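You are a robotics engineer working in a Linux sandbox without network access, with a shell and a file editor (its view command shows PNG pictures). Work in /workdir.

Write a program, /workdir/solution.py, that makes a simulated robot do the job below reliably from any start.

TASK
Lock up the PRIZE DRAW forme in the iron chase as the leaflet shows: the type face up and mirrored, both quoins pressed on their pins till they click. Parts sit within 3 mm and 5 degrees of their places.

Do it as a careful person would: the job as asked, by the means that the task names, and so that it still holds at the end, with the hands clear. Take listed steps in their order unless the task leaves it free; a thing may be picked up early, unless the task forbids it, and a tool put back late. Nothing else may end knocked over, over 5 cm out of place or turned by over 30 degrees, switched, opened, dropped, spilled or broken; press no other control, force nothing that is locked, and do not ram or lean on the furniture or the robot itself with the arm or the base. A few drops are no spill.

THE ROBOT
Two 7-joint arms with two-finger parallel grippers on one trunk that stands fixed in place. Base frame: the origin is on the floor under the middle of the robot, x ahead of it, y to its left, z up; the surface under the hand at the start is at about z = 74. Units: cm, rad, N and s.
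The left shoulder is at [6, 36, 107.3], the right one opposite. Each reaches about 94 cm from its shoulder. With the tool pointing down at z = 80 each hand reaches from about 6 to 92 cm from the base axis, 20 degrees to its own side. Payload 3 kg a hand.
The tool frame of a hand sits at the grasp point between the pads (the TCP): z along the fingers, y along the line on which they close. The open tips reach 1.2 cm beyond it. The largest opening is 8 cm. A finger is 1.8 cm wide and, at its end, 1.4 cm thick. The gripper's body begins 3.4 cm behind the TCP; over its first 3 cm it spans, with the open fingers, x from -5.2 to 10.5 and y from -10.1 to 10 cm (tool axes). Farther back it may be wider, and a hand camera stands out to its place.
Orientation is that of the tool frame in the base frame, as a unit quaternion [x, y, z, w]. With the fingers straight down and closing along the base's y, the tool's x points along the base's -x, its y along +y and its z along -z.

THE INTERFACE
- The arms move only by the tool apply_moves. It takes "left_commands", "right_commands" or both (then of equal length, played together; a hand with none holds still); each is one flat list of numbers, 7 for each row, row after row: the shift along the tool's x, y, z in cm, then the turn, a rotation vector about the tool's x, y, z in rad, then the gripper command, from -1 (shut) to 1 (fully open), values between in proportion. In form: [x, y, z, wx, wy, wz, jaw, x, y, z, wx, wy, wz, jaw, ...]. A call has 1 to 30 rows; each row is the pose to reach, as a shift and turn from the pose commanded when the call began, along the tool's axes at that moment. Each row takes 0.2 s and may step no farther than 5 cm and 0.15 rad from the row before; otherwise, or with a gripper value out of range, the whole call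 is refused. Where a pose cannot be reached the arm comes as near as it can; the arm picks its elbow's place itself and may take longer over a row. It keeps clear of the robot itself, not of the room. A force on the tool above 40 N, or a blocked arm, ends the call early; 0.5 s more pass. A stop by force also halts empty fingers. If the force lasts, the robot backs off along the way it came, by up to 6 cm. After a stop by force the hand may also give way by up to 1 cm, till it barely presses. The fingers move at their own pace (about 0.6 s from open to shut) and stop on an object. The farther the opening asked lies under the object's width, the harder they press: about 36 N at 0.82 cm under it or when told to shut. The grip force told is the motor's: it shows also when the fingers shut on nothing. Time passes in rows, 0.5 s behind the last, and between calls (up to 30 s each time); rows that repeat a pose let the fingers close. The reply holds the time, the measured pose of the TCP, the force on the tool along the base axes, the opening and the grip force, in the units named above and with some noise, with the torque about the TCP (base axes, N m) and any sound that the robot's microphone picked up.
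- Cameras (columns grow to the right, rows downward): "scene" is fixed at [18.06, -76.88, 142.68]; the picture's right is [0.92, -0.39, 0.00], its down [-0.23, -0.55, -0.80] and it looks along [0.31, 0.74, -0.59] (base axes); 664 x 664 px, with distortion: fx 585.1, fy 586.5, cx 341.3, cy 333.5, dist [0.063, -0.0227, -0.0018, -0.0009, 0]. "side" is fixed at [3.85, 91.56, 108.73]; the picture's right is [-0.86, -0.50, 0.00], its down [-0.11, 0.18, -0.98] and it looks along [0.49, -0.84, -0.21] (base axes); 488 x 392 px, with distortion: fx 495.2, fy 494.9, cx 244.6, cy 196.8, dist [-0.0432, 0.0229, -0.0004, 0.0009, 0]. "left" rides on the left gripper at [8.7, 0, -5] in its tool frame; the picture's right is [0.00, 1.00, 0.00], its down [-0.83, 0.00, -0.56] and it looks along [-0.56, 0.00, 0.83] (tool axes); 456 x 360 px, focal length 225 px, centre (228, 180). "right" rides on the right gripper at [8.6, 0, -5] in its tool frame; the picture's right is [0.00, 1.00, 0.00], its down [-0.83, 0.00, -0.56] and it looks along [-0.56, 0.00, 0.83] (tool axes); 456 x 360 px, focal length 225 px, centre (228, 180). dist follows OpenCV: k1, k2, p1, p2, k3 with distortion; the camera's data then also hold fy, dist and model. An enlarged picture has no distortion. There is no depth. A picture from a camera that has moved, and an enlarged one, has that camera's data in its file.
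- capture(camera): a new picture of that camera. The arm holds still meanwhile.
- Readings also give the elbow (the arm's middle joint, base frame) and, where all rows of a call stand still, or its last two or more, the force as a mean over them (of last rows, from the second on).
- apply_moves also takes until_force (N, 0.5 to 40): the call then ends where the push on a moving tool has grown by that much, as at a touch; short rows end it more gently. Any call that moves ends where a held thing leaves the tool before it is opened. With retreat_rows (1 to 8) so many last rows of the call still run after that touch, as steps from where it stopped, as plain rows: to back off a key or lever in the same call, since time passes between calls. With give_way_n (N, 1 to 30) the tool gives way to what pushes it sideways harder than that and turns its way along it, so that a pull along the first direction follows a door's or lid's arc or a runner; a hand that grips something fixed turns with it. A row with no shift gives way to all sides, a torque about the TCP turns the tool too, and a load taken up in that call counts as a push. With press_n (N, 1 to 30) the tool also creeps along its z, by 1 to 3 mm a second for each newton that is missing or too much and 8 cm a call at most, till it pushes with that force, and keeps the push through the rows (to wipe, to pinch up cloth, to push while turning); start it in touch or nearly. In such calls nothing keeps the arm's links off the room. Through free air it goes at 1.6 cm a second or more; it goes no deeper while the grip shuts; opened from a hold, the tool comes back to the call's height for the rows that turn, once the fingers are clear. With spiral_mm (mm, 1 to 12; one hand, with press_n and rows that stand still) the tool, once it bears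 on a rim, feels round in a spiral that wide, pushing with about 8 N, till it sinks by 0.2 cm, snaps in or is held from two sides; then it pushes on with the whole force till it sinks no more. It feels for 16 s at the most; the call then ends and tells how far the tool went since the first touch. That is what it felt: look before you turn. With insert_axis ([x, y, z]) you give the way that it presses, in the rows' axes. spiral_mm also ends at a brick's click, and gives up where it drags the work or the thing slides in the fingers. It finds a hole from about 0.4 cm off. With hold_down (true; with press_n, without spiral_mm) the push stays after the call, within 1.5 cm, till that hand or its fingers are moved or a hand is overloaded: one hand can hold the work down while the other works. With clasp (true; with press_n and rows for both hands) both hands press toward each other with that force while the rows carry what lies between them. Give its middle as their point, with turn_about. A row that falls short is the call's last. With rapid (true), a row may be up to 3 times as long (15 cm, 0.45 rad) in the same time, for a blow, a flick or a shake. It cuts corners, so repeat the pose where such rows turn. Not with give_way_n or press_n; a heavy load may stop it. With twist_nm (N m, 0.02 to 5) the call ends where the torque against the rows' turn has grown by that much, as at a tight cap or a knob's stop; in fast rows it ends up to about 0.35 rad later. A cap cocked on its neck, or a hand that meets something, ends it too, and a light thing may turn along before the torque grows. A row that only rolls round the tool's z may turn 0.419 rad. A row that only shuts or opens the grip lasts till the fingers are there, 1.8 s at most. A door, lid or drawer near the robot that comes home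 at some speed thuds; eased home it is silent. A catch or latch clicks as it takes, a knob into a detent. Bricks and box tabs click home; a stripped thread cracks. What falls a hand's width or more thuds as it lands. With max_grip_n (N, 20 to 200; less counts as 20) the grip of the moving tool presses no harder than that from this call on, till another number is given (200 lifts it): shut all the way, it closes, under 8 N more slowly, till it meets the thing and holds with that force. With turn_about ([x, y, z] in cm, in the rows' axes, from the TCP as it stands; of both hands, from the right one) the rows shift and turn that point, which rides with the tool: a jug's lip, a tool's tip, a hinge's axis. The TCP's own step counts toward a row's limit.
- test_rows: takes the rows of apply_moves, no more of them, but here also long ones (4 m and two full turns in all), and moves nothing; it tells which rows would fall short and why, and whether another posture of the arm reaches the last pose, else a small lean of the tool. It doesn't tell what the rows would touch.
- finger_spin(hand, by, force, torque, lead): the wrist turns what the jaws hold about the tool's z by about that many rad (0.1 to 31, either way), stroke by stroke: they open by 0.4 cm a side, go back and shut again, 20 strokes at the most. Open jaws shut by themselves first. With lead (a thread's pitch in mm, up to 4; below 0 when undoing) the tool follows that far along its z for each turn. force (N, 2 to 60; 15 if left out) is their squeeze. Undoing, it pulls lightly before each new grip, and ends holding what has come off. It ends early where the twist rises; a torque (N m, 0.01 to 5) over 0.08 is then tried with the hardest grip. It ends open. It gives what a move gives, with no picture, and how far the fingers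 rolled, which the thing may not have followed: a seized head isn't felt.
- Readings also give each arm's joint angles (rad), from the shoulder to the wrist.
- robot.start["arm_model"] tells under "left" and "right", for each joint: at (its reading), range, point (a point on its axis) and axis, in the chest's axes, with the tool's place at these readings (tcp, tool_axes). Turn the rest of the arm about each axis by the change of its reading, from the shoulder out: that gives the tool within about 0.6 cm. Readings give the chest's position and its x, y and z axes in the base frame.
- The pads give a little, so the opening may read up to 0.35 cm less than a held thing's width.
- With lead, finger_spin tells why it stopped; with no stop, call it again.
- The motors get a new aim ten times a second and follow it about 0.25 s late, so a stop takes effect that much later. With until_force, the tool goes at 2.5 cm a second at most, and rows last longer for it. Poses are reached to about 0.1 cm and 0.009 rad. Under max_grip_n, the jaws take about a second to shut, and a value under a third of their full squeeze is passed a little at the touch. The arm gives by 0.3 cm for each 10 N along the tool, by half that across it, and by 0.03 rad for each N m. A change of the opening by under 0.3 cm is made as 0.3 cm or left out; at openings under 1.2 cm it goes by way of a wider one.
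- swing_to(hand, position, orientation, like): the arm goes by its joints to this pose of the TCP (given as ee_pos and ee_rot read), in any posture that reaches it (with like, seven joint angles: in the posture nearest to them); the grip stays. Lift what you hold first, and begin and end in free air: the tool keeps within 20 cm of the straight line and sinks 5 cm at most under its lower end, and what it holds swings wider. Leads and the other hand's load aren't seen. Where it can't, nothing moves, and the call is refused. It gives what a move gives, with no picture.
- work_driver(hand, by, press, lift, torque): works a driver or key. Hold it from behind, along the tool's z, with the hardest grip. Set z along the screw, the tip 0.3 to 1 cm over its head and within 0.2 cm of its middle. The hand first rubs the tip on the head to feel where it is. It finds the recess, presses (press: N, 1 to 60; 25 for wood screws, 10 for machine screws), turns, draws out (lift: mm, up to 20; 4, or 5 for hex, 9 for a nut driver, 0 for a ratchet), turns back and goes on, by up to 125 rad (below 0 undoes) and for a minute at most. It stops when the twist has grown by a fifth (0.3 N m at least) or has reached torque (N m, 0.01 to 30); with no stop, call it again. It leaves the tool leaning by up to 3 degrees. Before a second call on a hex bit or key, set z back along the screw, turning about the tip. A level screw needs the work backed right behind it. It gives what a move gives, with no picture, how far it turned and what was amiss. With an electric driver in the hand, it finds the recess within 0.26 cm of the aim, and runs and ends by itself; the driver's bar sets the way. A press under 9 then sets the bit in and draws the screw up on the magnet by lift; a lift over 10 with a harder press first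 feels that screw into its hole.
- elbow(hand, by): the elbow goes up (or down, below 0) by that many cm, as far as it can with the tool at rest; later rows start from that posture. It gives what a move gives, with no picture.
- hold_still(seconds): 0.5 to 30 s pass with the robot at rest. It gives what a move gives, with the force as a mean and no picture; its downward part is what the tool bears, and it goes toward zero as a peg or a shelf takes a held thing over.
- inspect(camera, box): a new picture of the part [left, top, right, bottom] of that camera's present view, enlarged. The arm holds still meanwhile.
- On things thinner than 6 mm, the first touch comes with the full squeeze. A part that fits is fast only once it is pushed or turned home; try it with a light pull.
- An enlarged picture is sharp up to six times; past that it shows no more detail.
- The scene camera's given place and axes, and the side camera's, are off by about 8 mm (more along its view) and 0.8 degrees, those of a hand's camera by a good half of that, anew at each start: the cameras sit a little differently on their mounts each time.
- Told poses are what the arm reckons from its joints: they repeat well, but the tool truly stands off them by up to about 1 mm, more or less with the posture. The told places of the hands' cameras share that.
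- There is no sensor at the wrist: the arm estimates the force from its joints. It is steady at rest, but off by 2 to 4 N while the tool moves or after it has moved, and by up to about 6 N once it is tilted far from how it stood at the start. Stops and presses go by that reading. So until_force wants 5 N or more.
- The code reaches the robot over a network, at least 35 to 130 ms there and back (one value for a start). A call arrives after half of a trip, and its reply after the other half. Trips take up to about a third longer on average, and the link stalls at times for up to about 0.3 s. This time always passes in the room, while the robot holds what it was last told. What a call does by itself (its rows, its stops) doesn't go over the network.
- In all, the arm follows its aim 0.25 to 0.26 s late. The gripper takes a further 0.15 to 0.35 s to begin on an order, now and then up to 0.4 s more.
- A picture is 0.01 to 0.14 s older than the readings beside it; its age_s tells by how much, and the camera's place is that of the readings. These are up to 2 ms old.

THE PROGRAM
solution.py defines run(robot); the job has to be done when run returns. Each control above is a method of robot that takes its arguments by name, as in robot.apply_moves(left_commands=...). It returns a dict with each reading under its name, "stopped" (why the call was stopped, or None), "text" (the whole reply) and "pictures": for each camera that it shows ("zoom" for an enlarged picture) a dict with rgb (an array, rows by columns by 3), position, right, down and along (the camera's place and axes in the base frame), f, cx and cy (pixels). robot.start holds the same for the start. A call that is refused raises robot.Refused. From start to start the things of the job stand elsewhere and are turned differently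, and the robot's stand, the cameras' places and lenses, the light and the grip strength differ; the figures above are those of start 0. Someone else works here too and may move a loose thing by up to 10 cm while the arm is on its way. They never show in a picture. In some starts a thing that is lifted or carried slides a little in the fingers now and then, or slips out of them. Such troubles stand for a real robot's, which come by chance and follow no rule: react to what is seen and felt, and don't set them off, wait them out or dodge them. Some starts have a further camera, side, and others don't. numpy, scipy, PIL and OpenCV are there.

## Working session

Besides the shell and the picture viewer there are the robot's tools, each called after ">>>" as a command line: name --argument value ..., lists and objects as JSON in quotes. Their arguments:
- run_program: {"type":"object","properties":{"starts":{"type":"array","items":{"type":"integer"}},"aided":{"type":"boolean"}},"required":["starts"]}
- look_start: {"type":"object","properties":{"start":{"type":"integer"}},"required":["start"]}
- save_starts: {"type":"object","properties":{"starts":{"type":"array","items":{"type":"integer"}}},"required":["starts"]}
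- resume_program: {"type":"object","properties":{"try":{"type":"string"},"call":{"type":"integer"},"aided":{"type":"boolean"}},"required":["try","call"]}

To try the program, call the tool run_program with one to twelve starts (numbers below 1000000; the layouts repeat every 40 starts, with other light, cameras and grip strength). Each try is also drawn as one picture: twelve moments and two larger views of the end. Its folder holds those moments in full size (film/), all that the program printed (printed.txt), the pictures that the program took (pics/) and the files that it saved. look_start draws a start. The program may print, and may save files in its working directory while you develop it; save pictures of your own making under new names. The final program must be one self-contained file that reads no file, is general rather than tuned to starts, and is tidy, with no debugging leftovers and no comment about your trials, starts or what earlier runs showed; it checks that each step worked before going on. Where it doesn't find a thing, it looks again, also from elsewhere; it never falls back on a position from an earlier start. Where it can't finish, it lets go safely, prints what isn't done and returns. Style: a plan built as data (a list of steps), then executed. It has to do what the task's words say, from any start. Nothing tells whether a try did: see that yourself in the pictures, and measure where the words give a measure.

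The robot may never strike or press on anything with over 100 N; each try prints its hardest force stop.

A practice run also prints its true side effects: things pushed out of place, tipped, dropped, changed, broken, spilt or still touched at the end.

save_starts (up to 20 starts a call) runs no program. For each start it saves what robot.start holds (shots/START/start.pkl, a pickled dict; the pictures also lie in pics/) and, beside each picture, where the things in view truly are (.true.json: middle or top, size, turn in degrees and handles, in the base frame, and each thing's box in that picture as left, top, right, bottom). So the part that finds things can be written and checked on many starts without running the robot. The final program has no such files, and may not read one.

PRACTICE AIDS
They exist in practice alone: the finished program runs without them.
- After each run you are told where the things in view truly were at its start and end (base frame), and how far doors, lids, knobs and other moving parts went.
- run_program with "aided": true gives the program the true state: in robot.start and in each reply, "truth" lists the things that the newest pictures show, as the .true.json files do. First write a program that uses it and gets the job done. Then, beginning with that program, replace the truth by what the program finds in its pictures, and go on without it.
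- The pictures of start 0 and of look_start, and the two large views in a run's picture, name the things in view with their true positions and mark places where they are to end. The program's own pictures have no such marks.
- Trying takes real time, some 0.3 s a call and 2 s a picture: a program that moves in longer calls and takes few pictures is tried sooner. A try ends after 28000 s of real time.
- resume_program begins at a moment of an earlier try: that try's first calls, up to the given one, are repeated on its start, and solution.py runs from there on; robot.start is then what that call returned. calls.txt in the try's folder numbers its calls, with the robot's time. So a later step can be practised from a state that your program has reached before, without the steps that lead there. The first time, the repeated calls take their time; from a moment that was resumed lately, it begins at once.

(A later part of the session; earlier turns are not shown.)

View /workdir/v/a.png

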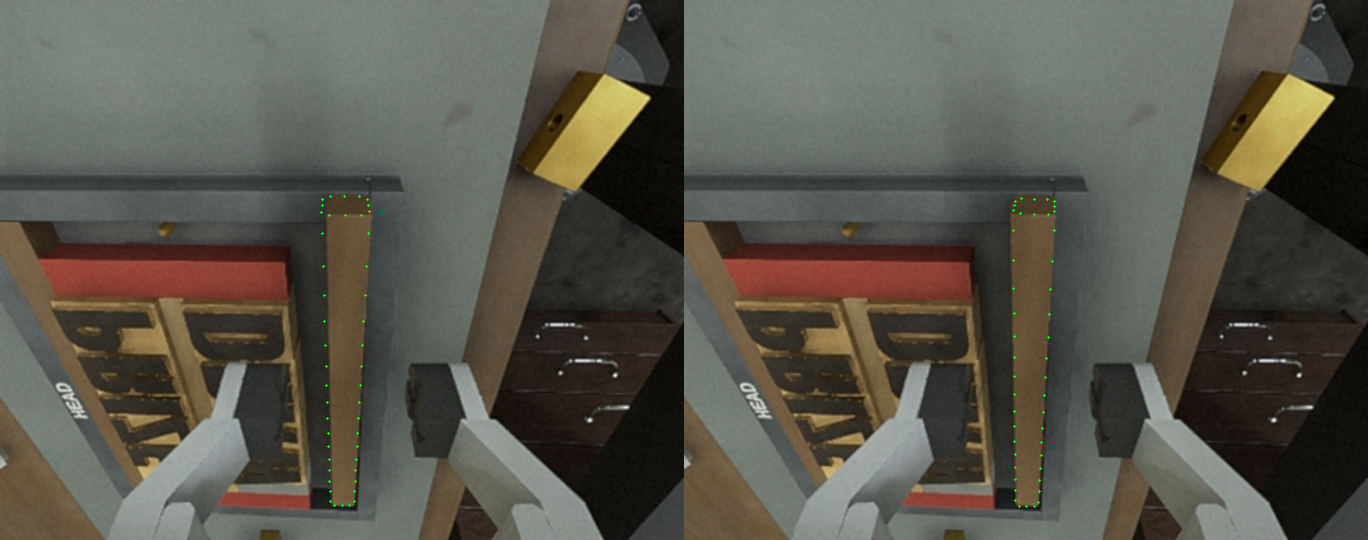

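```bash
cd /workdir && wc -l src/* && cat build.py && cat src/p1_model.py src/p2_vision.py
```

```text
   357 src/p1_model.py
   305 src/p2_vision.py
   273 src/p3_bench.py
   211 src/p4_hand.py
   179 src/p5_look.py
   390 src/p6_plan.py
   368 src/p7_work.py
  2083 total
import glob,sys
src=''.join(open(f).read() for f in sorted(glob.glob('src/p*.py')))
open('lib.py','w').write(src)
if sys.argv[1:]==['final']:
    open('solution.py','w').write(''.join(l for l in src.splitlines(True) if '# DEBUG' not in l))
elif sys.argv[1:]:
    open('solution.py','w').write(src+''.join(open(f).read() for f in sys.argv[1:]))
"""Lock up the PRIZE DRAW forme in the chase.

The leaflet's steps are the list PLAN. Every thing is a box model that is fitted to the hand cameras' pictures.
Poses are 4 x 4 matrices, lengths are in cm and angles in rad.
"""
import contextlib
import functools
import itertools
import math
import operator
from collections import Counter, defaultdict
from dataclasses import dataclass

import cv2
import numpy as np
from scipy.optimize import least_squares
from scipy.spatial.transform import Rotation

X, Y, Z = np.eye(3)
PI = math.pi
FIRST = operator.itemgetter(0)


# ---------------------------------------------------------------- geometry

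def shift(offset):
    pose = np.eye(4)
    pose[:3, 3] = offset
    return pose


def turn(vector):
    pose = np.eye(4)
    pose[:3, :3] = cv2.Rodrigues(np.array(vector, float))[0]
    return pose


def inverse(pose):
    return np.linalg.inv(pose)


def carry(pose, points):
    return np.asarray(points) @ pose[:3, :3].T + pose[:3, 3]


def where(pose):
    return pose[:3, 3].copy()


def moved_to(pose, place):
    return shift(np.asarray(place) - where(pose)) @ pose


def turned(pose, vector, about=None):
    """The pose turned by a rotation vector of the base frame, about a point or about itself."""
    about = where(pose) if about is None else about
    return shift(about) @ turn(vector) @ shift(-about) @ pose


def turn_between(start, end):
    return Rotation.from_matrix(end[:3, :3] @ start[:3, :3].T).as_rotvec()


def between(start, end, share):
    return shift(share * (where(end) - where(start))) @ turned(start, share * turn_between(start, end))


def length(vector):
    return float(np.linalg.norm(vector))


def unit(vectors):
    return vectors / (np.linalg.norm(vectors, axis=-1, keepdims=True) + 1e-12)


def largest(vectors):
    return np.maximum(np.maximum(vectors[..., 0], vectors[..., 1]), vectors[..., 2])


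def heading(vector):
    return math.atan2(vector[1], vector[0])


def bearing(angle):
    return np.array([math.cos(angle), math.sin(angle), 0.0])


def wrap(angle):
    return (angle + PI) % (2 * PI) - PI


def ramp(value, zero, one):
    return np.clip((value - zero) / (one - zero), 0, 1)


def upper_axis(pose):
    """The direction, in the base frame, of the box's face that looks upward most."""
    axis = int(np.argmax(abs(pose[2, :3])))
    return pose[:3, axis] * np.sign(pose[2, axis])


def slope(pose):
    return math.acos(min(1.0, upper_axis(pose)[2]))


def levelled(pose):
    return turned(pose, unit(np.cross(upper_axis(pose), Z)) * slope(pose))


CORNERS = np.array(list(itertools.product((-1, 1), repeat=3)), float)


@dataclass(eq=False)
class Box:
    pose: np.ndarray
    half: np.ndarray

    def distance(self, points):
        """How far the points lie outside the box; below zero inside."""
        out = abs((points - self.pose[:3, 3]) @ self.pose[:3, :3]) - self.half
        return np.sqrt(np.maximum(out, 0) ** 2 @ (X + Y + Z)) + np.minimum(largest(out), 0)

    def span(self, points, rays):
        """Where the lines points + t * rays enter and leave the box, as values of t."""
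        start = (points - self.pose[:3, 3]) @ self.pose[:3, :3]
        way = rays @ self.pose[:3, :3] + 1e-9
        low, high = (-self.half - start) / way, (self.half - start) / way
        return largest(np.minimum(low, high)), -largest(-np.maximum(low, high))

    def hides(self, points, eye):
        enter, leave = self.span(points, eye - points)
        return (enter < leave) & (leave > 0) & (enter < 1)

    def top(self, points):
        """The height of the box over or under each point."""
        enter, leave = self.span(points, Z)
        return np.where(enter < leave, points[..., 2] + leave, -np.inf)

    def grown(self, by):
        return Box(self.pose, self.half + by)


def block(frame, low, high):
    """The box between two opposite corners, given in a frame."""
    low, high = np.array(low, float), np.array(high, float)
    return Box(frame @ shift((low + high) / 2), abs(high - low) / 2)


def skin(half, step):
    """Points all over a box's surface."""
    grid = np.stack(np.meshgrid(*[np.linspace(-h, h, math.ceil(2 * h / step) + 1) for h in half]), -1).reshape(-1, 3)
    return grid[(abs(grid) > half - 1e-6).any(1)]


# ---------------------------------------------------------------- what the things look like

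class Shape:
    """A box with marks on its top, as points on its edges and faces that can be looked for in a picture."""

    MASK_CELL = 0.02

    def __init__(self, size, stuff, marks=(), ink=None, relief=0.0, twins=()):
        self.half = np.array(size, float) / 2
        self.radius = length(self.half)
        self.stuff, self.ink, self.relief = stuff, ink, relief
        self.twins = [np.eye(4)] + [turn(PI * axis) for axis in twins]
        self.is_bar = max(size) > 8
        self.skin = skin(self.half, max(0.45, self.radius / 20))
        self.mask = np.zeros((400, 400), np.uint8)
        self.edges, self.spots = np.zeros((0, 15)), np.zeros((0, 8))
        self.add_box(-self.half, self.half - relief * Z)
        self.add_marks([np.reshape(loop, (-1, 2)) / 100 for loop in marks])
        self.add_faces()

    def marked(self, points, mask=None):
        cell = np.clip(np.rint(points[..., :2] / self.MASK_CELL).astype(int) + 200, 0, 399)
        return (self.mask if mask is None else mask)[cell[..., 1], cell[..., 0]] > 0

    def add_edge(self, start, end, first, second, lighter=0, group=None, stress=1.0):
        """Rows of: point, direction, the normals of the two faces that meet there, 'lighter', weight, group.

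        'lighter' is 1 or -1 where the picture gets lighter or darker along the second normal, else 0.
        """
        size = length(end - start)
        count = int(np.clip(round(size / 0.55), 1, 16))
        weight = min(size, 2.5 * (size / 2.5) ** 0.3)
        rows = [np.r_[start + (end - start) * (k + 0.5) / count, unit(end - start), first, second, lighter,
                      stress * weight / count, group or len(self.edges)] for k in range(count)]
        self.edges = np.vstack([self.edges, rows])

    def add_box(self, low, high):
        middle, half = (low + high) / 2, (high - low) / 2
        for (along, one, two), a, b in itertools.product(((X, Y, Z), (Y, Z, X), (Z, X, Y)), (-1, 1), (-1, 1)):
            centre = middle + (a * one + b * two) * half
            self.add_edge(centre - along * half, centre + along * half, a * one, b * two)

    def add_marks(self, loops):
        if loops:
            cv2.fillPoly(self.mask, [np.rint(loop / self.MASK_CELL + 200).astype(np.int32) for loop in loops], 1)
        for loop in loops:
            loop = np.c_[loop, np.full(len(loop), self.half[2])]
            sides, group = list(zip(loop, np.roll(loop, -1, 0))), len(self.edges)
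            stress = max(1.0, 5 / sum(length(end - start) for start, end in sides))
            for start, end in sides:
                out = unit(np.cross(end - start, Z))
                out = -out if self.marked((start + end) / 2 + 0.05 * out) else out
                self.add_edge(start, end, Z, out, 1, group, stress)

    def add_faces(self):
        """Rows of: point, normal, is inked, area."""
        margin = np.ones((9, 9), np.uint8)
        inside, around = cv2.erode(self.mask, margin), cv2.dilate(self.mask, margin)
        for axis, side in itertools.product(range(3), (-1, 1)):
            is_face = axis == 2 and side == 1 and self.ink is not None
            counts = np.clip(np.rint(2 * self.half / (0.42 if is_face else 0.9)), 2, 12).astype(int)
            counts[axis] = 1
            lines = [((np.arange(n) + 0.5) / n * 2 - 1) * (h - 0.1) for n, h in zip(counts, self.half)]
            points = np.stack(np.meshgrid(*lines), -1).reshape(-1, 3)
            points[:, axis] = side * self.half[axis]
            area = 4 * self.half.prod() / self.half[axis] / len(points)
            if is_face:
                points = points[self.marked(points, inside) == self.marked(points, around)]
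            rows = [np.r_[point, side * np.eye(3)[axis], is_face and self.marked(point), area] for point in points]
            self.spots = np.vstack([self.spots, rows])

    @functools.cache
    def attitudes(self, ups):
        """All ways to lie with one of these directions of the shape upward."""
        ups = {max(tuple(np.rint(twin[:3, :3] @ up)) for twin in self.twins) for up in ups}
        leans = [turn(Rotation.align_vectors([Z], [unit(np.array(up))])[0].as_rotvec()) for up in sorted(ups)]
        angles = np.linspace(0, 2 * PI, 4 * math.ceil(3 * self.radius), endpoint=False)
        return np.array([turn(angle * Z) @ lean for lean in leans for angle in angles])

    def probes(self):
        """For each edge point, the point that has to be in sight for the edge to show."""
        return self.edges[:, :3]

    def edge_weights(self, eye):
        """How much each edge point counts from an eye (or several) in the shape's frame."""
        points, is_mark = self.edges[:, :3], self.edges[:, 12] > 0
        rays = unit(eye[..., None, :] - points)
        first, second = (rays * self.edges[:, 6:9]).sum(-1), (rays * self.edges[:, 9:12]).sum(-1)
        seen = ramp(np.maximum(first, second), 0.15, 0.8) ** 1.5
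        if self.relief:
            rise = (self.half[2] - points[:, 2]) / np.maximum(rays[..., 2], 0.01)
            seen = seen * ~self.marked(points + rays * rise[..., None])
        return np.where(is_mark, ramp(first, 0.15, 0.55), seen) * self.edges[:, 13]

    def spot_weights(self, eye):
        facing = (unit(eye[..., None, :] - self.spots[:, :3]) * self.spots[:, 3:6]).sum(-1)
        return np.where(facing > 0.15, facing, 0) * self.spots[:, 7]


class ChaseShape(Shape):
    """The chase: a floor, four walls, two pins. Its origin is the middle of the floor's top; y points to the head."""

    def __init__(self):
        super().__init__(2 * OUTER + WALL_HEIGHT * Z, 'iron', ink='dark')
        self.edges, self.spots = self.edges[:0], self.spots[:0]
        for (along, out), side in itertools.product(((X, Y), (Y, X)), (-1, 1)):
            out = side * out
            for half, height, normal, lighter in ((OUTER, WALL_HEIGHT, out, 0), (INNER, WALL_HEIGHT, -out, -1),
                                                  (INNER, WALL_HEIGHT, -out, 0), (INNER, 0, -out, 1)):
                centre = out * half + height * Z
                self.add_edge(centre - along * half, centre, Z, normal, lighter)
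                self.add_edge(centre, centre + along * half, Z, normal, lighter)
            wall = [np.r_[(out + k * along) * INNER + WALL_HEIGHT / 2 * Z, -out, 1, 1] for k in np.arange(-0.9, 1, 0.2)]
            self.spots = np.vstack([self.spots, wall])

    def solids(self, pose):
        walls = [block(pose, side * out * INNER - along * OUTER, (side * out + along) * OUTER + WALL_HEIGHT * Z)
                 for (along, out), side in itertools.product(((X, Y), (Y, X)), (-1, 1))]
        return walls + [block(pose, -OUTER - FLOOR_THICKNESS * Z, OUTER)]

    def pins(self, pose):
        return [block(pose @ shift(pin), (-0.3, -0.3, 0), (0.3, 0.3, PIN_HEIGHT)) for pin in (FOOT_PIN, SIDE_PIN)]

    def probes(self):
        return self.edges[:, :3] - 0.6 * Z * (self.edges[:, 12:13] < 0)

    def edge_weights(self, eye):
        """The upper edges of the dark inner faces count most."""
        facing = (unit(eye[..., None, :] - self.edges[:, :3]) * self.edges[:, 9:12]).sum(-1)
        lighter = self.edges[:, 12]
        rim = np.where(facing < 0, 0.3, 0.15 * ((self.edges[:, :3] * self.edges[:, 9:12]).sum(1) > 0))
        return np.where(lighter == 0, rim, (facing > 0.1) * np.where(lighter < 0, 1, 0.4)) * self.edges[:, 13]


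class Pattern(Shape):
    """Borders between two stuffs, each as (start, end, normal, way out of the first stuff), and their mirror image."""

    def __init__(self, size, stuff, beside, borders, mirror, margin, lighter=0):
        super().__init__(size, stuff, ink=beside)
        self.edges, self.spots = self.edges[:0], self.spots[:0]
        for start, end, normal, out in np.vstack([borders, np.array(borders) * (1 - 2 * mirror)]):
            ends = np.linspace(start, end, int(np.clip(1.5 * length(end - start) / margin, 2, 10)))
            for one, other in zip(ends, ends[1:]):
                self.add_edge(one, other, normal, out, lighter)
                rows = [np.r_[(one + other) / 2 + side * margin * out, normal, side > 0, 1] for side in (-1, 1)]
                self.spots = np.vstack([self.spots, rows if beside else rows[:1]])

    def edge_weights(self, eye):
        return self.edges[:, 13] * np.ones_like(eye[..., :1])


INNER = np.array([12.03, 8.4, 0])
OUTER = INNER + [1.33, 1.33, 0]
WALL_HEIGHT, FLOOR_THICKNESS, STONE_THICKNESS = 1.5, 0.4, 1.2
FOOT_PIN, SIDE_PIN, PIN_HEIGHT = (0, -7.45, 0), (11.08, 0.95, 0), 0.8
BODY, TYPE_HEIGHT, SPACE_HEIGHT, RELIEF = 5.08, 2.32, 1.57, 0.33
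QUOIN_WIDTH, QUOIN_HEIGHT = 1.8, 2.07

# Block width, then the outlines of the mirrored face as x, y, x, y, ... in tenths of a millimetre.
LETTERS = {
    'P': (3.1, [136, 235, -35, 235, -80, 222, -110, 197, -130, 155, -138, 90, -122, 2, -90, -35, -40, -50, 27, -50,
                27, -235, 136, -235], [26, 149, -8, 147, -25, 125, -25, 62, -10, 40, 26, 37]),
    'R': (3.3, [145, 235, -50, 235, -101, 222, -132, 190, -146, 125, -139, 56, -120, 26, -93, 12, -121, -5, -136, -42,
                -136, -235, -19, -235, -19, -40, -5, -22, 26, -22, 26, -235, 145, -235],
          [25, 148, -15, 147, -29, 125, -28, 85, -12, 63, 25, 62]),
    'I': (1.8, [70, 235, -70, 235, -70, -235, 70, -235]),
    'Z': (2.9, [-124, 235, -124, 149, 7, -151, -119, -151, -119, -235, 125, -235, 125, -149, -6, 151, 110, 151,
                110, 235]),
    'E': (2.7, [-105, 235, -105, 148, 5, 148, 5, 51, -101, 51, -101, -33, 5, -33, 5, -146, -113, -146, -113, -235,
                115, -235, 115, 235]),
    'D': (3.5, [156, 235, -30, 235, -85, 227, -122, 206, -146, 172, -156, 122, -156, -122, -146, -172, -122, -206,
                -85, -227, -30, -235, 156, -235], [29, 155, -12, 154, -32, 130, -32, -130, -12, -154, 29, -155]),
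    'A': (3.7, [-105, 235, -165, -235, -49, -235, -38, -160, 36, -160, 47, -235, 165, -235, 105, 235],
          [0, 160, 27, -82, -29, -82]),
    'W': (5.0, [-230, 235, -167, -235, -31, -235, 0, -15, 29, -235, 167, -235, 230, 235, 119, 235, 86, -55, 52, 235,
                -53, 235, -86, -55, -119, 235]),
}
STAR = [(79 if k % 2 else 184) * bearing(PI / 2 + k * PI / 5)[:2] for k in range(10)]
< truncated lines 349-417 >
... turn(Rotation.from_matrix(axes).as_rotvec())


class View:
    """A picture of a hand camera. 'told' is the camera's told pose, 'mount' the correction to it."""

    BINS = 8

    def __init__(self, picture, tool, opening, mount, tint):
        self.told = camera_pose(picture)
        self.focal = picture['f']
        self.centre = np.array([picture['cx'], picture['cy']]) - 0.5
        self.tool = tool
        self.fingers = [box.grown(0.08) for box in finger_solids(tool, opening)]
        self.image = cv2.GaussianBlur(picture['rgb'].astype(np.float32), (0, 0), 0.6)
        self.size = np.array(self.image.shape[1::-1])
        self.adjust(mount, tint)

    def adjust(self, mount, tint):
        self.pose = self.told @ mount
        self.eye = where(self.pose)
        lit = tones(self.image[::6, ::6])
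        self.grey = np.median(lit[lit[..., 0] > np.percentile(lit[..., 0], 65) - 0.45], 0)
        if tint is not None:
            self.grey[1:] = tint
        self.cache = {}

    def project(self, points):
        local = (points - self.eye) @ self.pose[:3, :3]
        return local[..., :2] / np.maximum(local[..., 2:], 0.5) * self.focal + self.centre

    def pixel_size(self, point):
        return np.maximum((point - self.eye) @ self.pose[:3, 2], 3.0) / self.focal

    def shows(self, points, screens=()):
        pixels = self.project(points)
        seen = ((pixels > 2) & (pixels < self.size - 3)).all(-1)
        for box in itertools.chain(self.fingers, screens):
            seen &= ~box.hides(points, self.eye)
        return seen

    def sample(self, pixels):
        return cv2.remap(self.image, np.float32(pixels), None, cv2.INTER_LINEAR, borderMode=cv2.BORDER_REPLICATE)

    def suits(self, name, rgb):
        washed_out = 0.8 * ramp(rgb[..., 0], 205, 230) * (name in ('maple', 'brass'))
        return np.maximum(STUFFS[name](*np.moveaxis(tones(rgb) - self.grey, -1, 0)), washed_out)

    def stuff(self, name):
        if name not in self.cache:
            self.cache[name] = np.uint8(255 * self.suits(name, self.image))
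        return self.cache[name]

    def merit(self, point):
        """How good a look the view gives at the surroundings of a point."""
        seen = self.shows(point + 2.5 * np.array([0 * X, X, -X, Y, -Y]))
        return seen[0] * seen.mean() ** 3 / self.pixel_size(point)

    def hints_at(self, stuff, point):
        """Is there some of the stuff near the point, and some edge?"""
        line = np.arange(-2.0, 2.1, 0.2)
        pixels = self.project(point + line[:, None, None] * X + line[None, :, None] * Y)
        edges = max(read_map(edges, pixels).mean() for edges in self.edge_maps(2))
        return read_map(self.stuff(stuff), pixels).mean() > 0.03 and edges > 0.03

    def edge_maps(self, spread):
        """For each direction, how near each pixel is to an edge that runs across it."""
        if 'edges' not in self.cache:
            smooth = cv2.GaussianBlur(tones(self.image), (0, 0), 0.7)
            down, right = np.gradient(smooth, axis=(0, 1))
            cosine, sine = (right ** 2 - down ** 2).sum(2), 2 * (right * down).sum(2)
            size = np.hypot(cosine, sine) ** 0.5
            size = ramp(size, 0.012, 0.05) * (size > 0.8 * cv2.dilate(size, np.ones((3, 3))))
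            angle = np.arctan2(sine, cosine)
            self.cache['edges'] = [np.uint8(255 * size * ramp(np.cos(angle - 2 * PI * k / self.BINS), 0.45, 0.85))
                                   for k in range(self.BINS)]
        if spread not in self.cache:
            disc = cv2.getStructuringElement(cv2.MORPH_ELLIPSE, (2 * spread + 1,) * 2)
            self.cache[spread] = [cv2.GaussianBlur(cv2.dilate(edges, disc), (0, 0), 0.6 * spread)
                                  for edges in self.cache['edges']]
        return self.cache[spread]


def shared_out(weights):
    return weights / (weights.sum(-1, keepdims=True) + 1e-9)


def search(shape, view, centre, turns, reach, cell=0.3, count=3):
    """Slide the shape, in each of the turns, over a level square about the centre. Gives the best (score, pose)."""
    steps, extent = math.ceil(reach / cell), math.ceil((shape.radius + 3) / cell)
    line = np.arange(-steps - extent, steps + extent + 1) * cell
    pixels = view.project(centre + line[:, None, None] * X + line[None, :, None] * Y)
    maps = view.edge_maps(max(1, round(0.5 * cell / view.pixel_size(centre))))
    maps = maps + [view.stuff(shape.stuff), view.stuff(shape.ink or shape.stuff)]
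    maps = np.stack([read_map(each, pixels) for each in maps])
    windows = np.lib.stride_tricks.sliding_window_view(maps, (2 * steps + 1,) * 2, axis=(1, 2))

    axes = np.array(turns)[:, :3, :3]
    eye = view.eye - centre
    points = np.vstack([shape.edges[:, :3], shape.spots[:, :3]]) @ axes.transpose(0, 2, 1)
    on_edges = points[:, :len(shape.edges)] + centre
    run = view.project(on_edges + 0.1 * shape.edges[:, 3:6] @ axes.transpose(0, 2, 1)) - view.project(on_edges)
    bins = np.rint(np.arctan2(run[..., 0], -run[..., 1]) / PI * View.BINS).astype(int) % View.BINS
    layers = np.hstack([bins, np.tile(View.BINS + shape.spots[:, 6].astype(int), (len(turns), 1))])
    weights = np.hstack([0.6 * shared_out(shape.edge_weights(eye @ axes)),
                         0.4 * shared_out(shape.spot_weights(eye @ axes))]).astype(np.float32)
    level = eye + (points - eye) * (eye[2] / np.maximum(eye[2] - points[..., 2:], 1))
    cells = np.clip(np.rint(level[..., :2] / cell).astype(int) + extent, 0, 2 * extent)
    found = []
    for pose, layer, at, weight in zip(turns, layers, cells, weights):
        used = np.flatnonzero(weight)
        scores = weight[used] @ windows[layer[used], at[used, 0], at[used, 1]].reshape(len(used), -1)
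        found.append((float(scores.max()), pose, divmod(int(scores.argmax()), 2 * steps + 1)))
    found.sort(key=lambda item: -item[0])
    return [(score, moved_to(pose, centre + cell * ((row - steps) * X + (column - steps) * Y)))
            for score, pose, (row, column) in found[:count]]


class Outline:
    """The edge points of a shape that one view shows. The shape stands at 'offset' from the poses that are given."""

    def __init__(self, shape, pose, view, screens=(), offset=np.eye(4)):
        pose = pose @ offset
        weights = shape.edge_weights(carry(inverse(pose), view.eye))
        used = np.flatnonzero(weights > 0)
        used = used[view.shows(carry(pose, shape.probes()[used]), screens)]
        self.shape, self.view, self.screens, self.offset = shape, view, screens, offset
        self.edges, self.weights = shape.edges[used], weights[used]
        self.share = self.weights.sum() / weights.sum()
        pixels = view.pixel_size(carry(pose, self.edges[:, :3]))
        self.pixel, self.noise = pixels.sum() / max(1, len(used)), np.hypot(0.4 * pixels, 0.015)

    def match(self, pose, slack):
        """For each point: its place, the way across its edge, how far off the edge is seen, and how clearly."""
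        pose = pose @ self.offset
        view, axes = self.view, pose[:3, :3].T
        slack = max(slack, 0.7 * self.pixel)
        points, along = carry(pose, self.edges[:, :3]), self.edges[:, 3:6] @ axes
        lighter = self.edges[:, 12:13]
        is_mark = lighter != 0
        across = unit(np.cross(along, points - view.eye))
        across *= np.sign((across * ((self.edges[:, 9:12] + self.edges[:, 6:9] * ~is_mark) @ axes)).sum(1))[:, None]
        step = 0.6 * self.pixel
        count = math.ceil(2.2 * slack / step) + 4
        offsets = np.arange(-count, count + 1) * step
        pixels = view.project(points)
        out, run = [(view.project(points + 0.01 * way) - pixels)[:, None] * 100 for way in (across, along)]
        lines = pixels[:, None] + out * offsets[:, None]
        profile = sum(view.sample(lines + run * side) for side in (-0.12, -0.04, 0.04, 0.12)) / 4
        change = profile[:, 5:-1] - profile[:, 1:-5]
        size, inner, outer = np.sqrt(change.mean(2) ** 2 + 4 * change.var(2)), profile[:, :-6], profile[:, 6:]
        if self.shape.relief:  # ink may glare, so it is told from the wood by its hue alone
            likeness = ramp(tones(outer)[..., 2] - tones(inner)[..., 2], -0.03, 0.08)
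        else:
            likeness, size = 1, np.where(is_mark, np.maximum(lighter * (change @ [0.8, 0.6, -0.4]), 0), size)
        contrast = size / (profile[:, 3:-3].mean(2) + 10)
        clear = ramp(contrast, 0.02, 0.09) * (0.7 + 0.3 * ramp(contrast, 0.09, 0.35))
        clear *= np.where(is_mark, 0.3 + 0.7 * likeness, 0.4 + 0.6 * view.suits(self.shape.stuff, inner))
        peaks = (size[:, 1:-1] >= size[:, :-2]) & (size[:, 1:-1] > size[:, 2:])
        offsets = offsets[4:-4]
        clear = clear[:, 1:-1] * peaks
        best = (clear * np.exp(-0.5 * (offsets / slack) ** 2)).argmax(1)
        rows = np.arange(len(best))
        before, at, after = (size[rows, best + k] for k in range(3))
        finer = np.clip(0.5 * (before - after) / np.minimum(before - 2 * at + after, -1e-6), -0.5, 0.5)
        return points, across, offsets[best] + finer * step, clear[rows, best]

    def score(self, pose, tolerance):
        """From 0 to 1: how much of the shape's edges and colours the picture bears out."""
        _, _, off, clear = self.match(pose, 0.05)
        borne = self.weights * clear * np.exp(-0.5 * (off / max(tolerance, 0.9 * self.pixel)) ** 2)
        borne, asked = (np.bincount(self.edges[:, 14].astype(int), each) for each in (borne, self.weights))
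        edges = np.exp(shared_out(asked) @ np.log(0.05 + 0.95 * borne / (asked + 1e-9)))
        shape, view, pose = self.shape, self.view, pose @ self.offset
        points, inked = carry(pose, shape.spots[:, :3]), shape.spots[:, 6] > 0
        weights = shape.spot_weights(carry(inverse(pose), view.eye)) * view.shows(points, self.screens)
        upward = ramp(shape.spots[:, 3:6] @ pose[2, :3], 0, 1)
        weights *= upward + (1 - upward) * (0.08 if shape.stuff == 'metal' else 0.4)  # sides mirror what is near them
        colours = view.sample(view.project(points)[None])[0]
        suits = np.where(inked, view.suits(shape.ink or shape.stuff, colours), view.suits(shape.stuff, colours))
        return float(edges * (0.15 + 0.85 * shared_out(weights) @ suits))


FREE = (1.0, 1.0, 0.5, 0.3, 0.3, 0.3)
LEVEL = (1.0, 1.0, 0.03, 1e-4, 1e-4, 0.3)
FLAT = (1.0, 1.0, 1e-4, 1e-4, 1e-4, 0.3)
NUDGED = (0.2, 0.2, 0.05, 1e-4, 1e-4, 0.015)
FINE = (0.3, 0.2, 0.12, 0.06)
COARSE = (0.7, 0.5, *FINE)


def fit(shape, pose, views, freedom=FREE, screens=(), slacks=FINE, frame=np.eye(4), riders=()):
    """Draw the pose to the pictures' edges; gives (score, pose).

    'freedom' is how far it may shift and turn on the frame's axes. Riders are parts that move with the shape.
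    """
    members = [(shape, np.eye(4))] + [(part.shape, inverse(pose) @ part.pose) for part in riders]
    first, outlines = pose, []
    axes = np.kron(np.eye(2), frame[:3, :3])
    stiffness = axes @ np.diag(np.power(freedom, -2.0)) @ axes.T
    for number, slack in enumerate(slacks):
        if number in (0, len(slacks) - 1):
            outlines = [Outline(member, pose, view, screens, offset) for view in views for member, offset in members]
            outlines = [outline for outline in outlines if len(outline.edges) > 5]
            if not outlines:
                return 0.0, pose
        points, across, off, clear = map(np.concatenate, zip(*[each.match(pose, slack) for each in outlines]))
        noise = np.concatenate([each.noise for each in outlines])
        trust = clear * np.concatenate([each.weights for each in outlines]) / (noise ** 2 + (0.3 * slack) ** 2)
        slopes = np.hstack([across, np.cross(points - where(pose), across)])
        strayed = np.r_[where(pose) - where(first), turn_between(first, pose)]
        step = np.zeros(6)
        for scale in (1.5, 0.7, 0.35, 0.25):
            weighted = slopes.T * (trust / (1 + (off - slopes @ step) ** 2 / ((scale * slack) ** 2 + noise ** 2)) ** 2)
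            step = np.linalg.solve(weighted @ slopes + stiffness, weighted @ off - stiffness @ strayed)
        pose = shift(step[:3]) @ turned(pose, step[3:])
    shares = np.array([outline.share for outline in outlines])
    worth = shared_out(shares / [outline.pixel + 0.03 for outline in outlines])
    scores = [outline.score(pose, 0.06 if len(views) == 1 else 0.11) for outline in outlines]
    return float(worth @ scores * ramp(shares.max(), 0.05, 0.35)), pose


def find(shape, views, centre, turns, reach, freedom=LEVEL):
    """The best (score, pose) of a large thing that stands within reach of the centre."""
    return max((fit(shape, pose, views, freedom, slacks=COARSE)
                for view in views for _, pose in search(shape, view, centre, turns, reach, 0.45)), key=FIRST)


def find_mount(pad_views, chase_views, chase):
    """How a camera sits: its place comes from the hand's own pads, its turn from the chase seen from all sides.

    Gives the correction to its told pose, the chase's pose and whether the views agree.
    """
    guesses = []
    for view, start in itertools.product(pad_views, itertools.product((-0.5, 0, 0.5), (-0.5, 0, 0.5), (-1, 0, 1))):
        view.fingers = []
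        score, pose = fit(PADS, shift(view.pose[:3, :3] @ start) @ view.tool, [view], (1, 1, 1, 0.005, 0.005, 0.005))
        guesses.append((score, inverse(view.told) @ view.tool @ inverse(pose) @ view.pose))
    mount, sightings = max(guesses, key=FIRST)[1], []
    for view in pad_views + chase_views:
        view.adjust(mount, None)
        shape, pose, slacks = (PADS, view.tool, FINE[2:]) if view in pad_views else (CHASE, chase, (1, 1, *COARSE))
        score, pose = fit(shape, pose, [view], (1, 1, 1, 0.02, 0.02, 0.02), slacks=slacks)
        if score > LIKELY:
            outline = Outline(shape, pose, view)
            points, across, off, clear = outline.match(pose, 0.05)
            normals = unit(np.cross(outline.edges[:, 3:6] @ pose[:3, :3].T, points + across * off[:, None] - view.eye))
            weights = np.sqrt(clear * shared_out(outline.weights)) * (400 if shape is PADS else 200)
            sightings.append((view, outline.edges[:, :3], normals @ view.pose[:3, :3] * weights[:, None]))

    def unpack(values):
        return shift(values[:3]) @ turn(values[3:6]), shift(values[6:9]) @ turned(chase, values[9] * Z)

    def misfit(values):
        mount, pose = unpack(values)
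        parts = [(carry(inverse(view.told @ mount) @ (view.tool if view in pad_views else pose), points)
                  * normals).sum(1) for view, points, normals in sightings]
        return np.concatenate(parts + [values[:6] / [0.35, 0.35, 0.7, 0.008, 0.008, 0.008]])

    result = least_squares(misfit, np.r_[where(mount), np.zeros(7)], loss='soft_l1', x_scale='jac')
    agree = np.median(abs(result.fun)) < 0.8 and sum(view in chase_views for view, _, _ in sightings) > 1
    return *unpack(result.x), agree
```

```bash
cd /workdir && tail -n 22 src/p1_model.py; head -n 56 src/p2_vision.py; cat src/p3_bench.py
```

```text
SHAPES = {name: Shape((width, BODY, TYPE_HEIGHT), 'maple', loops, 'black', RELIEF, [Z] if name == 'I' else [])
          for name, (width, *loops) in LETTERS.items()}
SHAPES.update({
    'star': Shape((4.0, BODY, TYPE_HEIGHT), 'maple', [STAR], 'red', RELIEF),
    'quad': Shape((2.29, BODY, SPACE_HEIGHT), 'metal', twins=(X, Y, Z)),
    'long bar': Shape((23.88, 1.69, SPACE_HEIGHT), 'brown', twins=(X, Y, Z)),
    'short bar': Shape((2.11, 11.42, SPACE_HEIGHT), 'red', twins=(X, Y, Z)),
    'reglet': Shape((17.8, 1.27, SPACE_HEIGHT), 'maple', twins=(X, Y, Z)),
    'long quoin': Shape((5.39, QUOIN_WIDTH, QUOIN_HEIGHT), 'brass', [HOLE, *GROOVES * [250, 1]], twins=[Z]),
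    'short quoin': Shape((QUOIN_WIDTH, 3.98, QUOIN_HEIGHT), 'brass', [HOLE, *np.flip(GROOVES * [183, 1])], twins=[Z]),
})
CHASE = ChaseShape()
STONE = Pattern((78.0, 30.86, 0.1), 'iron', 'brown', mirror=X, margin=1.0, borders=[
    ((0, -15.43, 0), (39, -15.43, 0), Z, -Y), ((39, -15.43, 0), (39, 15.43, 0), Z, X),
    ((39, 15.43, 0), (0, 15.43, 0), Z, Y)])
LEAFLET = Pattern((42.2, 20.0, 0.1), 'paper', 'brown', mirror=X, margin=0.6, lighter=-1, borders=[
    ((0, 0, 0), (21.1, 0, 0), Z, -Y), ((21.1, 0, 0), (21.1, 6, 0), Z, X)])
LEAFLET_SLOPE, LEAFLET_HEIGHT = 1.09, 32.0
# The black pads of the open fingers as the hand's own camera sees them, in the tool's frame.
PADS = Pattern((2, 10, 2), 'black', None, mirror=Y, margin=0.2, lighter=1, borders=[
    ((0.87, 4.98, -0.45), (0.87, 4.98, 0.8), X, Y), ((-0.6, 4.81, -0.58), (0.65, 4.81, -0.58), -Z, Y),
    ((0.72, 4.15, 1.08), (0.72, 4.75, 1.08), X, Z), ((-0.83, 4.15, -0.52), (-0.83, 4.6, -0.52), -Z, -X)])


# ---------------------------------------------------------------- pictures

def band(value, zero, low, high, end):
    return np.minimum(ramp(value, zero, low), ramp(value, end, high))


# How well a pixel suits a stuff, from its log brightness and its log ratios red / green and green / blue.
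STUFFS = {
    'maple': lambda light, red, yellow: (ramp(yellow, 0.09, 0.18) * ramp(red, 0.02, 0.07)
                                         * band(yellow - red + 0.2 * light, -0.03, 0.05, 0.38, 0.6)),
    'brass': lambda light, red, yellow: np.maximum(ramp(yellow - red, 0.12, 0.3), 0.8 * ramp(light, 0.55, 0.75)),
    'brown': lambda light, red, yellow: band(red, 0.06, 0.11, 0.3, 0.4) * ramp(yellow - red + 0.2 * light, 0.17, 0.09),
    'red': lambda light, red, yellow: ramp(red - 0.5 * yellow, 0.17, 0.3),
    'metal': lambda light, red, yellow: ramp(red + yellow, 0.25, 0.14) * (0.6 + 0.4 * ramp(abs(light), 0.1, 0.25)),
    'iron': lambda light, red, yellow: ramp(red + yellow, 0.2, 0.1),
    'paper': lambda light, red, yellow: ramp(red, 0.12, 0.07) * ramp(light, 0.0, 0.25),
    'black': lambda light, red, yellow: ramp(red + yellow, 0.34, 0.22),
    'dark': lambda light, red, yellow: ramp(light, 0, -0.4),
}


def tones(rgb):
    """Log brightness and the log ratios red / green and green / blue."""
    return np.log(rgb + 10) @ np.float32([[1 / 3, 1, 0], [1 / 3, -1, 1], [1 / 3, 0, -1]])


def finger_solids(tool, opening):
    """Each finger as its tip, its sloping shank and its root."""
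    gap = opening / 2
    return [block(tool, (-wide, side * (gap + inner), low), (wide, side * (gap + outer), high))
            for side in (-1, 1) for wide, inner, outer, low, high in
            ((0.9, 0, 1.38, -0.7, 1.2), (1.0, 0.7, 2.0, -1.7, -0.7), (1.05, 1.1, 2.65, -3.4, -1.7))]


def read_map(shares, pixels):
    """The values, from 0 to 1, that a map of bytes has at the pixels."""
    return cv2.remap(shares, np.float32(pixels), None, cv2.INTER_LINEAR, borderValue=64) / np.float32(255)


def camera_pose(picture):
    axes = np.array([picture['right'], picture['down'], picture['along']], float).T
    return shift(picture['position']) @ turn(Rotation.from_matrix(axes).as_rotvec())


class View:
    """A picture of a hand camera. 'told' is the camera's told pose, 'mount' the correction to it."""

    BINS = 8

    def __init__(self, picture, tool, opening, mount, tint):
        self.told = camera_pose(picture)
        self.focal = picture['f']
        self.centre = np.array([picture['cx'], picture['cy']]) - 0.5
        self.tool = tool


# ---------------------------------------------------------------- what is known of the bench

STOCK = Counter(list(SHAPES) + ['R', 'long bar', 'short bar'])
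# Directions of a part that may point upward.
FACE_UP = ((0, 0, 2),)
LEANING = tuple((x, y, 2) for x, y in itertools.product((-1, 0, 1), repeat=2) if x or y)
ON_ITS_SIDE = (*[(x, y, z) for x, y in ((2, 0), (-2, 0), (0, 2), (0, -2)) for z in (0, 1)], (0, 0, -2))
PROPPED = (*[(x, y, 0) for x in (2, -2) for y in (1, -1)], (2, 0, -1), (-2, 0, -1), (0, 1, -2), (0, -1, -2))
SURE, LIKELY = 0.55, 0.3
GRID = 4


@dataclass(eq=False)
class Part:
    """A thing of the job. Its score is 0 from the time it is handled until it has been seen again."""
    kind: str
    pose: np.ndarray
    score: float = 0.0
    views: tuple = ()
    is_gauged: bool = False

    @property
    def shape(self):
        return SHAPES[self.kind]

    @property
    def box(self):
        return Box(self.pose, self.shape.half)

    @property
    def skin(self):
        return carry(self.pose, self.shape.skin)

    @property
    def is_face_up(self):
        return max((self.pose @ twin)[2, 2] for twin in self.shape.twins) > 0.7

    @property
    def credit(self):
        """The score, discounted where the face that tells the parts apart is turned away."""
        return self.score * (1.0 if self.is_face_up or len(self.shape.twins) == 4 else 0.7)

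    def off(self, pose):
        """How far its corners are from where they would be at that pose."""
        corners = CORNERS * self.shape.half
        return min(np.linalg.norm(carry(self.pose @ twin, corners) - carry(pose, corners), axis=1).max()
                   for twin in self.shape.twins)

    def lookalikes(self, kinds):
        """What else it could be: a letter of like width, either way round, or the same part rolled over."""
        half = self.shape.half
        if self.kind in LETTERS:
            guesses = [Part(kind, self.pose @ turn(angle * Z)) for kind in kinds for angle in (0, PI)
                       if kind in LETTERS and abs(SHAPES[kind].half[0] - half[0]) < 0.25]
        else:
            guesses = [Part(self.kind, self.pose @ turn(quarter * PI / 2 * (half == half.max()))) for quarter in range(4)]
        return [guess for guess in guesses if guess.kind != self.kind or self.off(guess.pose) > 0.01]

    def clashes(self, box):
        return box.distance(carry(self.pose, 0.6 * self.shape.skin)).min() < -0.15


class Bench:
    """The chase, the stone under it, the leaflet and the parts. The origin of the stone is the middle of its top."""

    def __init__(self):
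        self.chase = self.stone = self.leaflet = None
        self.loose, self.forme = [], []

    def move_chase(self, pose):
        for part in self.forme:
            part.pose = pose @ inverse(self.chase) @ part.pose
        self.chase = pose

    def follow_chase(self, view, point, screens=(), trust=1.0):
        """The chase is loose on the stone: find where it stands now, best of all near the point.

        The parts in it steady the fit; a second fit to its walls alone keeps it from drifting against them.
        Of a small change only the share 'trust' is believed.
        """
        def fitted(pose, with_forme=True):
            forme = [Part(part.kind, pose @ inverse(self.chase) @ part.pose) for part in self.forme]
            hiding = [*screens, *[part.box.grown([-0.05, -0.05, -0.2]) for part in forme + self.loose]]
            score, pose = fit(CHASE, pose, [view], NUDGED, hiding, riders=forme * with_forme)
            return score, sunk(pose, pose[2, 3] - self.chase[2, 3], where(pose) + view.eye - point)

        score, pose = fitted(self.chase)
        if score < LIKELY:
            turns = [turned(self.chase, angle * Z) for angle in np.arange(-0.42, 0.43, 0.035)]
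            elsewhere = fitted(find(CHASE, [view], where(self.chase), turns, 11)[1])
            score, pose = elsewhere if elsewhere[0] > score + 0.25 else (score, pose)
        print('   chase', round(score, 2), where(pose) - where(self.chase), round(turn_between(self.chase, pose)[2], 4))  # DEBUG
        if score > LIKELY / 2:
            before = self.chase
            self.move_chase(pose)
            score, own = fitted(pose, with_forme=False)
            self.chase = between(pose, own, 0.4 * trust * ramp(score, LIKELY, 0.7))
            has_moved = ramp(length(carry(pose @ inverse(before), point) - point), 0.2, 0.5)
            self.move_chase(between(before, self.chase, max(trust, has_moved)))

    def table(self):
        return block(self.stone, (-70, -STONE.half[1] - 3.4, -STONE_THICKNESS - 4),
                     (STONE.half[0] + 4.8, 45, -STONE_THICKNESS))

    def slab(self):
        return block(self.stone, -STONE.half * [1, 1, 0], STONE.half * [1, 1, 0] - STONE_THICKNESS * Z)

    def stand(self):
        return block(self.leaflet, (-LEAFLET.half[0], 0, 0), (LEAFLET.half[0], LEAFLET_HEIGHT, -18))

    def supports(self, but=None):
        forme = [part.box for part in self.forme if part is not but]
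        return [self.table(), self.slab()] + CHASE.solids(self.chase) + forme

    def solids(self, but=None):
        """Everything that a hand or a carried part could hit, or that could hide something."""
        if self.leaflet is None:
            return []
        loose = [part.box for part in self.loose if part is not but]
        return self.supports(but) + CHASE.pins(self.chase) + [self.stand()] + loose

    def overlap(self, points):
        """How deep the points reach into the chase's walls."""
        return -min(box.distance(points).min() for box in CHASE.solids(self.chase))

    def settle(self, part):
        """Let the part sink onto what is under its middle."""
        sole = carry(part.pose, 0.5 * part.shape.skin) * [1, 1, 0] + part.skin[:, 2].min() * Z
        part.pose = shift(-height_over(sole, self.supports()) * Z) @ part.pose

    def refit(self, part, views, slacks=FINE):
        """Fit a part to the views: as one that lies flat on what is under it, unless it plainly leans."""
        shape, reach = part.shape, part.shape.radius + 3
        supports = [box.grown([-0.2, -0.2, 0]) for box in near(self.supports(part), where(part.pose), reach)]
        others = near([self.stand()] + [each.box for each in self.loose if each is not part], where(part.pose), reach)
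        screens = [box.grown([0.1, 0.1, -0.08]) for box in supports] + [box.grown(0.15) for box in others]

        def gap_under(points, boxes):
            """A box that the points reach deep into is beside them, not under them."""
            return min([gap for box in boxes if (gap := height_over(points, [box])) > -0.7], default=np.inf)

        def lying_flat(pose):
            level = levelled(pose)
            points = carry(level, shape.skin)
            gap = gap_under(points, supports)
            middle = np.r_[level[:2, 3], points[:, 2].min()] + CORNERS * [0.45, 0.45, 0]
            if slope(pose) < 0.2 and gap < 0.7 and gap_under(middle, supports) < gap + 0.1:
                score, level = fit(shape, sunk(level, gap, views[0].eye), views, LEVEL, screens, slacks)
                return score * (0.5 + 0.5 * ramp(self.overlap(carry(level, shape.skin)), 0.6, 0.3)), level
            return 0.0, pose

        fits = [lying_flat(part.pose)]
        if fits[0][0] < 0.75:
            score, pose = fit(shape, part.pose, views, FREE, screens, slacks)
            rests = ramp(abs(gap_under(carry(pose, shape.skin), supports + others)), 2.0, 0.3)
            rise = min(abs(each[2, np.argmax(shape.half)]) for each in (pose, part.pose)) * 2 * shape.half.max()
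            plainly = max(ramp(slope(pose), 0.05, 0.25), ramp(rise, 0.7, 1.2))
            fits += [lying_flat(pose), (score * rests * (0.7 + 0.3 * plainly), pose)]
        (part.score, part.pose), part.views = max(fits, key=FIRST), views
        return part

    def second_guess(self, part, views):
        """Take the part for a lookalike if the views, one by one, speak for that. Tells whether they do."""
        screens = [box.grown(-0.08) for box in near(self.solids(part), where(part.pose), part.shape.radius + 3)]
        guesses = [Part(part.kind, part.pose)] + (part.lookalikes(self.unset()) if part.is_face_up else [])
        for guess in guesses:
            guess.score = sum(fit(guess.shape, guess.pose, [view], (0.3, 0.3, 0.1, 0.01, 0.01, 0.1), screens)[0]
                              / view.pixel_size(where(part.pose)) for view in views)
        best = max(guesses, key=lambda guess: guess.credit)
        print('   rival', max([guess.credit for guess in guesses[1:]], default=0) / guesses[0].credit)  # DEBUG
        part.kind, part.pose = best.kind, best.pose
        return best is not guesses[0]

    def admit(self, part):
        """Note the part as loose. If that makes one too many of its kind, the least certain other one was a mistake."""
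        self.loose = [other for other in self.loose if other is not part]
        if part.kind not in self.missing():
            namesakes = [other for other in self.loose if other.kind == part.kind]
            self.loose.remove(min(namesakes, key=lambda other: other.score))
        self.loose.append(part)

    def is_there(self, part, views):
        """Do the views show the part about where it is thought to be? Where they are clear, its pose is brought up."""
        pose, score, earlier = part.pose, part.score, part.views
        seen = self.refit(part, views).score
        if seen < SURE or slope(part.pose) > 0.01:
            part.pose, part.score = pose, score
        part.views = earlier
        return seen > LIKELY / 2

    def guesses(self, kind, views, places, ups):
        """The likeliest ways for a part of this kind to lie near the places, each of which comes with a view."""
        shape, hits, drafts = SHAPES[kind], [], []
        for place, view in places:
            if view.hints_at(shape.stuff, place):
                hits += [(*hit, view) for hit in search(shape, view, place, shape.attitudes(ups), GRID / 2)]
        supports = [box.grown([-0.4, -0.4, 0]) for box in self.supports()]
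        for hint, pose, view in sorted(hits, key=lambda hit: -hit[0]):
            if hint < 0.45 or len(drafts) == (150 if shape.is_bar else 30):
                break
            gap = height_over(carry(pose, shape.skin), supports)
            part = Part(kind, sunk(pose, np.clip(gap, -3, 3), view.eye))
            alike = [other for other in drafts if length(where(other.pose) - where(part.pose)) < 0.4]
            if all(part.off(other.pose) > 0.4 for other in alike) and self.has_room_for(part):
                part.score = hint + fit(shape, part.pose, [view], slacks=FINE[::2])[0]
                drafts.append(part)
        drafts.sort(key=lambda part: -part.score)
        return [self.refit(part, best_views(views, where(part.pose))) for part in drafts[:4 + 4 * STOCK[kind]]]

    def discover(self, views, places, enough=SURE):
        """Add the missing parts that the views plainly show near these places. Gives all guesses, the best first."""
        found = []
        places = [(place, view) for place in places for view in best_views(views, place)[:1] if view.merit(place)]
        for ups in (FACE_UP, LEANING, ON_ITS_SIDE):
            taken = self.taken()
            places = [(place, view) for place, view in places if not near(taken, place, 0.3)]
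            found += [part for kind in self.missing() for part in self.guesses(kind, views, places, ups)]
            found.sort(key=lambda part: -part.credit)
            for part in found:
                if part.credit > enough and part.is_face_up and part.kind in self.missing() and self.has_room_for(part):
                    self.loose.append(part)
        return found

    def recognise(self, views, place):
        """Add the part that these close views show at the place, whatever its kind and whichever way up."""
        found, places = [], [(place, view) for view in views]
        for kinds in (self.missing(), self.unset()):
            for ups in (FACE_UP, LEANING, ON_ITS_SIDE, PROPPED):
                if all(part.credit < 0.7 for part in found):
                    found += [part for kind in kinds for part in self.guesses(kind, views, places, ups)]
        part = max(found, key=lambda part: part.credit + 0.08 * (part.kind in self.missing()), default=None)
        print('   recognise', place, *([part.kind, part.score, part.is_face_up, slope(part.pose)] if part else []))  # DEBUG
        is_plain = part is not None and part.score > SURE + 0.1 * (part.shape.is_bar - (part.kind in self.missing()))
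        if is_plain:
            self.admit(part)
        return is_plain

    def taken(self):
        return [self.stand()] + [part.box for part in self.loose + self.forme]

    def has_room_for(self, part):
        return not any(map(part.clashes, near(self.taken(), where(part.pose), part.shape.radius)))

    def unset(self):
        return STOCK - Counter(part.kind for part in self.forme)

    def missing(self):
        return self.unset() - Counter(part.kind for part in self.loose)

    def places(self):
        """A grid over the stone and round it, at the height of a part's middle."""
        return carry(self.stone, [(x, y, 0.7) for x in range(-53, 46, GRID) for y in range(-18, 28, GRID)])


def near(boxes, point, reach):
    return [box for box in boxes if box.distance(point) < reach]


def height_over(points, boxes):
    """How far the points could sink together before one of them meets a box's top."""
    return min([(points[:, 2] - box.top(points)).min() for box in boxes], default=np.inf)


def sunk(pose, by, eye):
    """The pose lowered along the line of sight, so that it stays where it is in the picture."""
    ray = where(pose) - eye
    return shift(ray * by / -ray[2]) @ pose


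def best_views(views, point):
    return sorted(views, key=lambda view: -view.merit(point))[:4]
```

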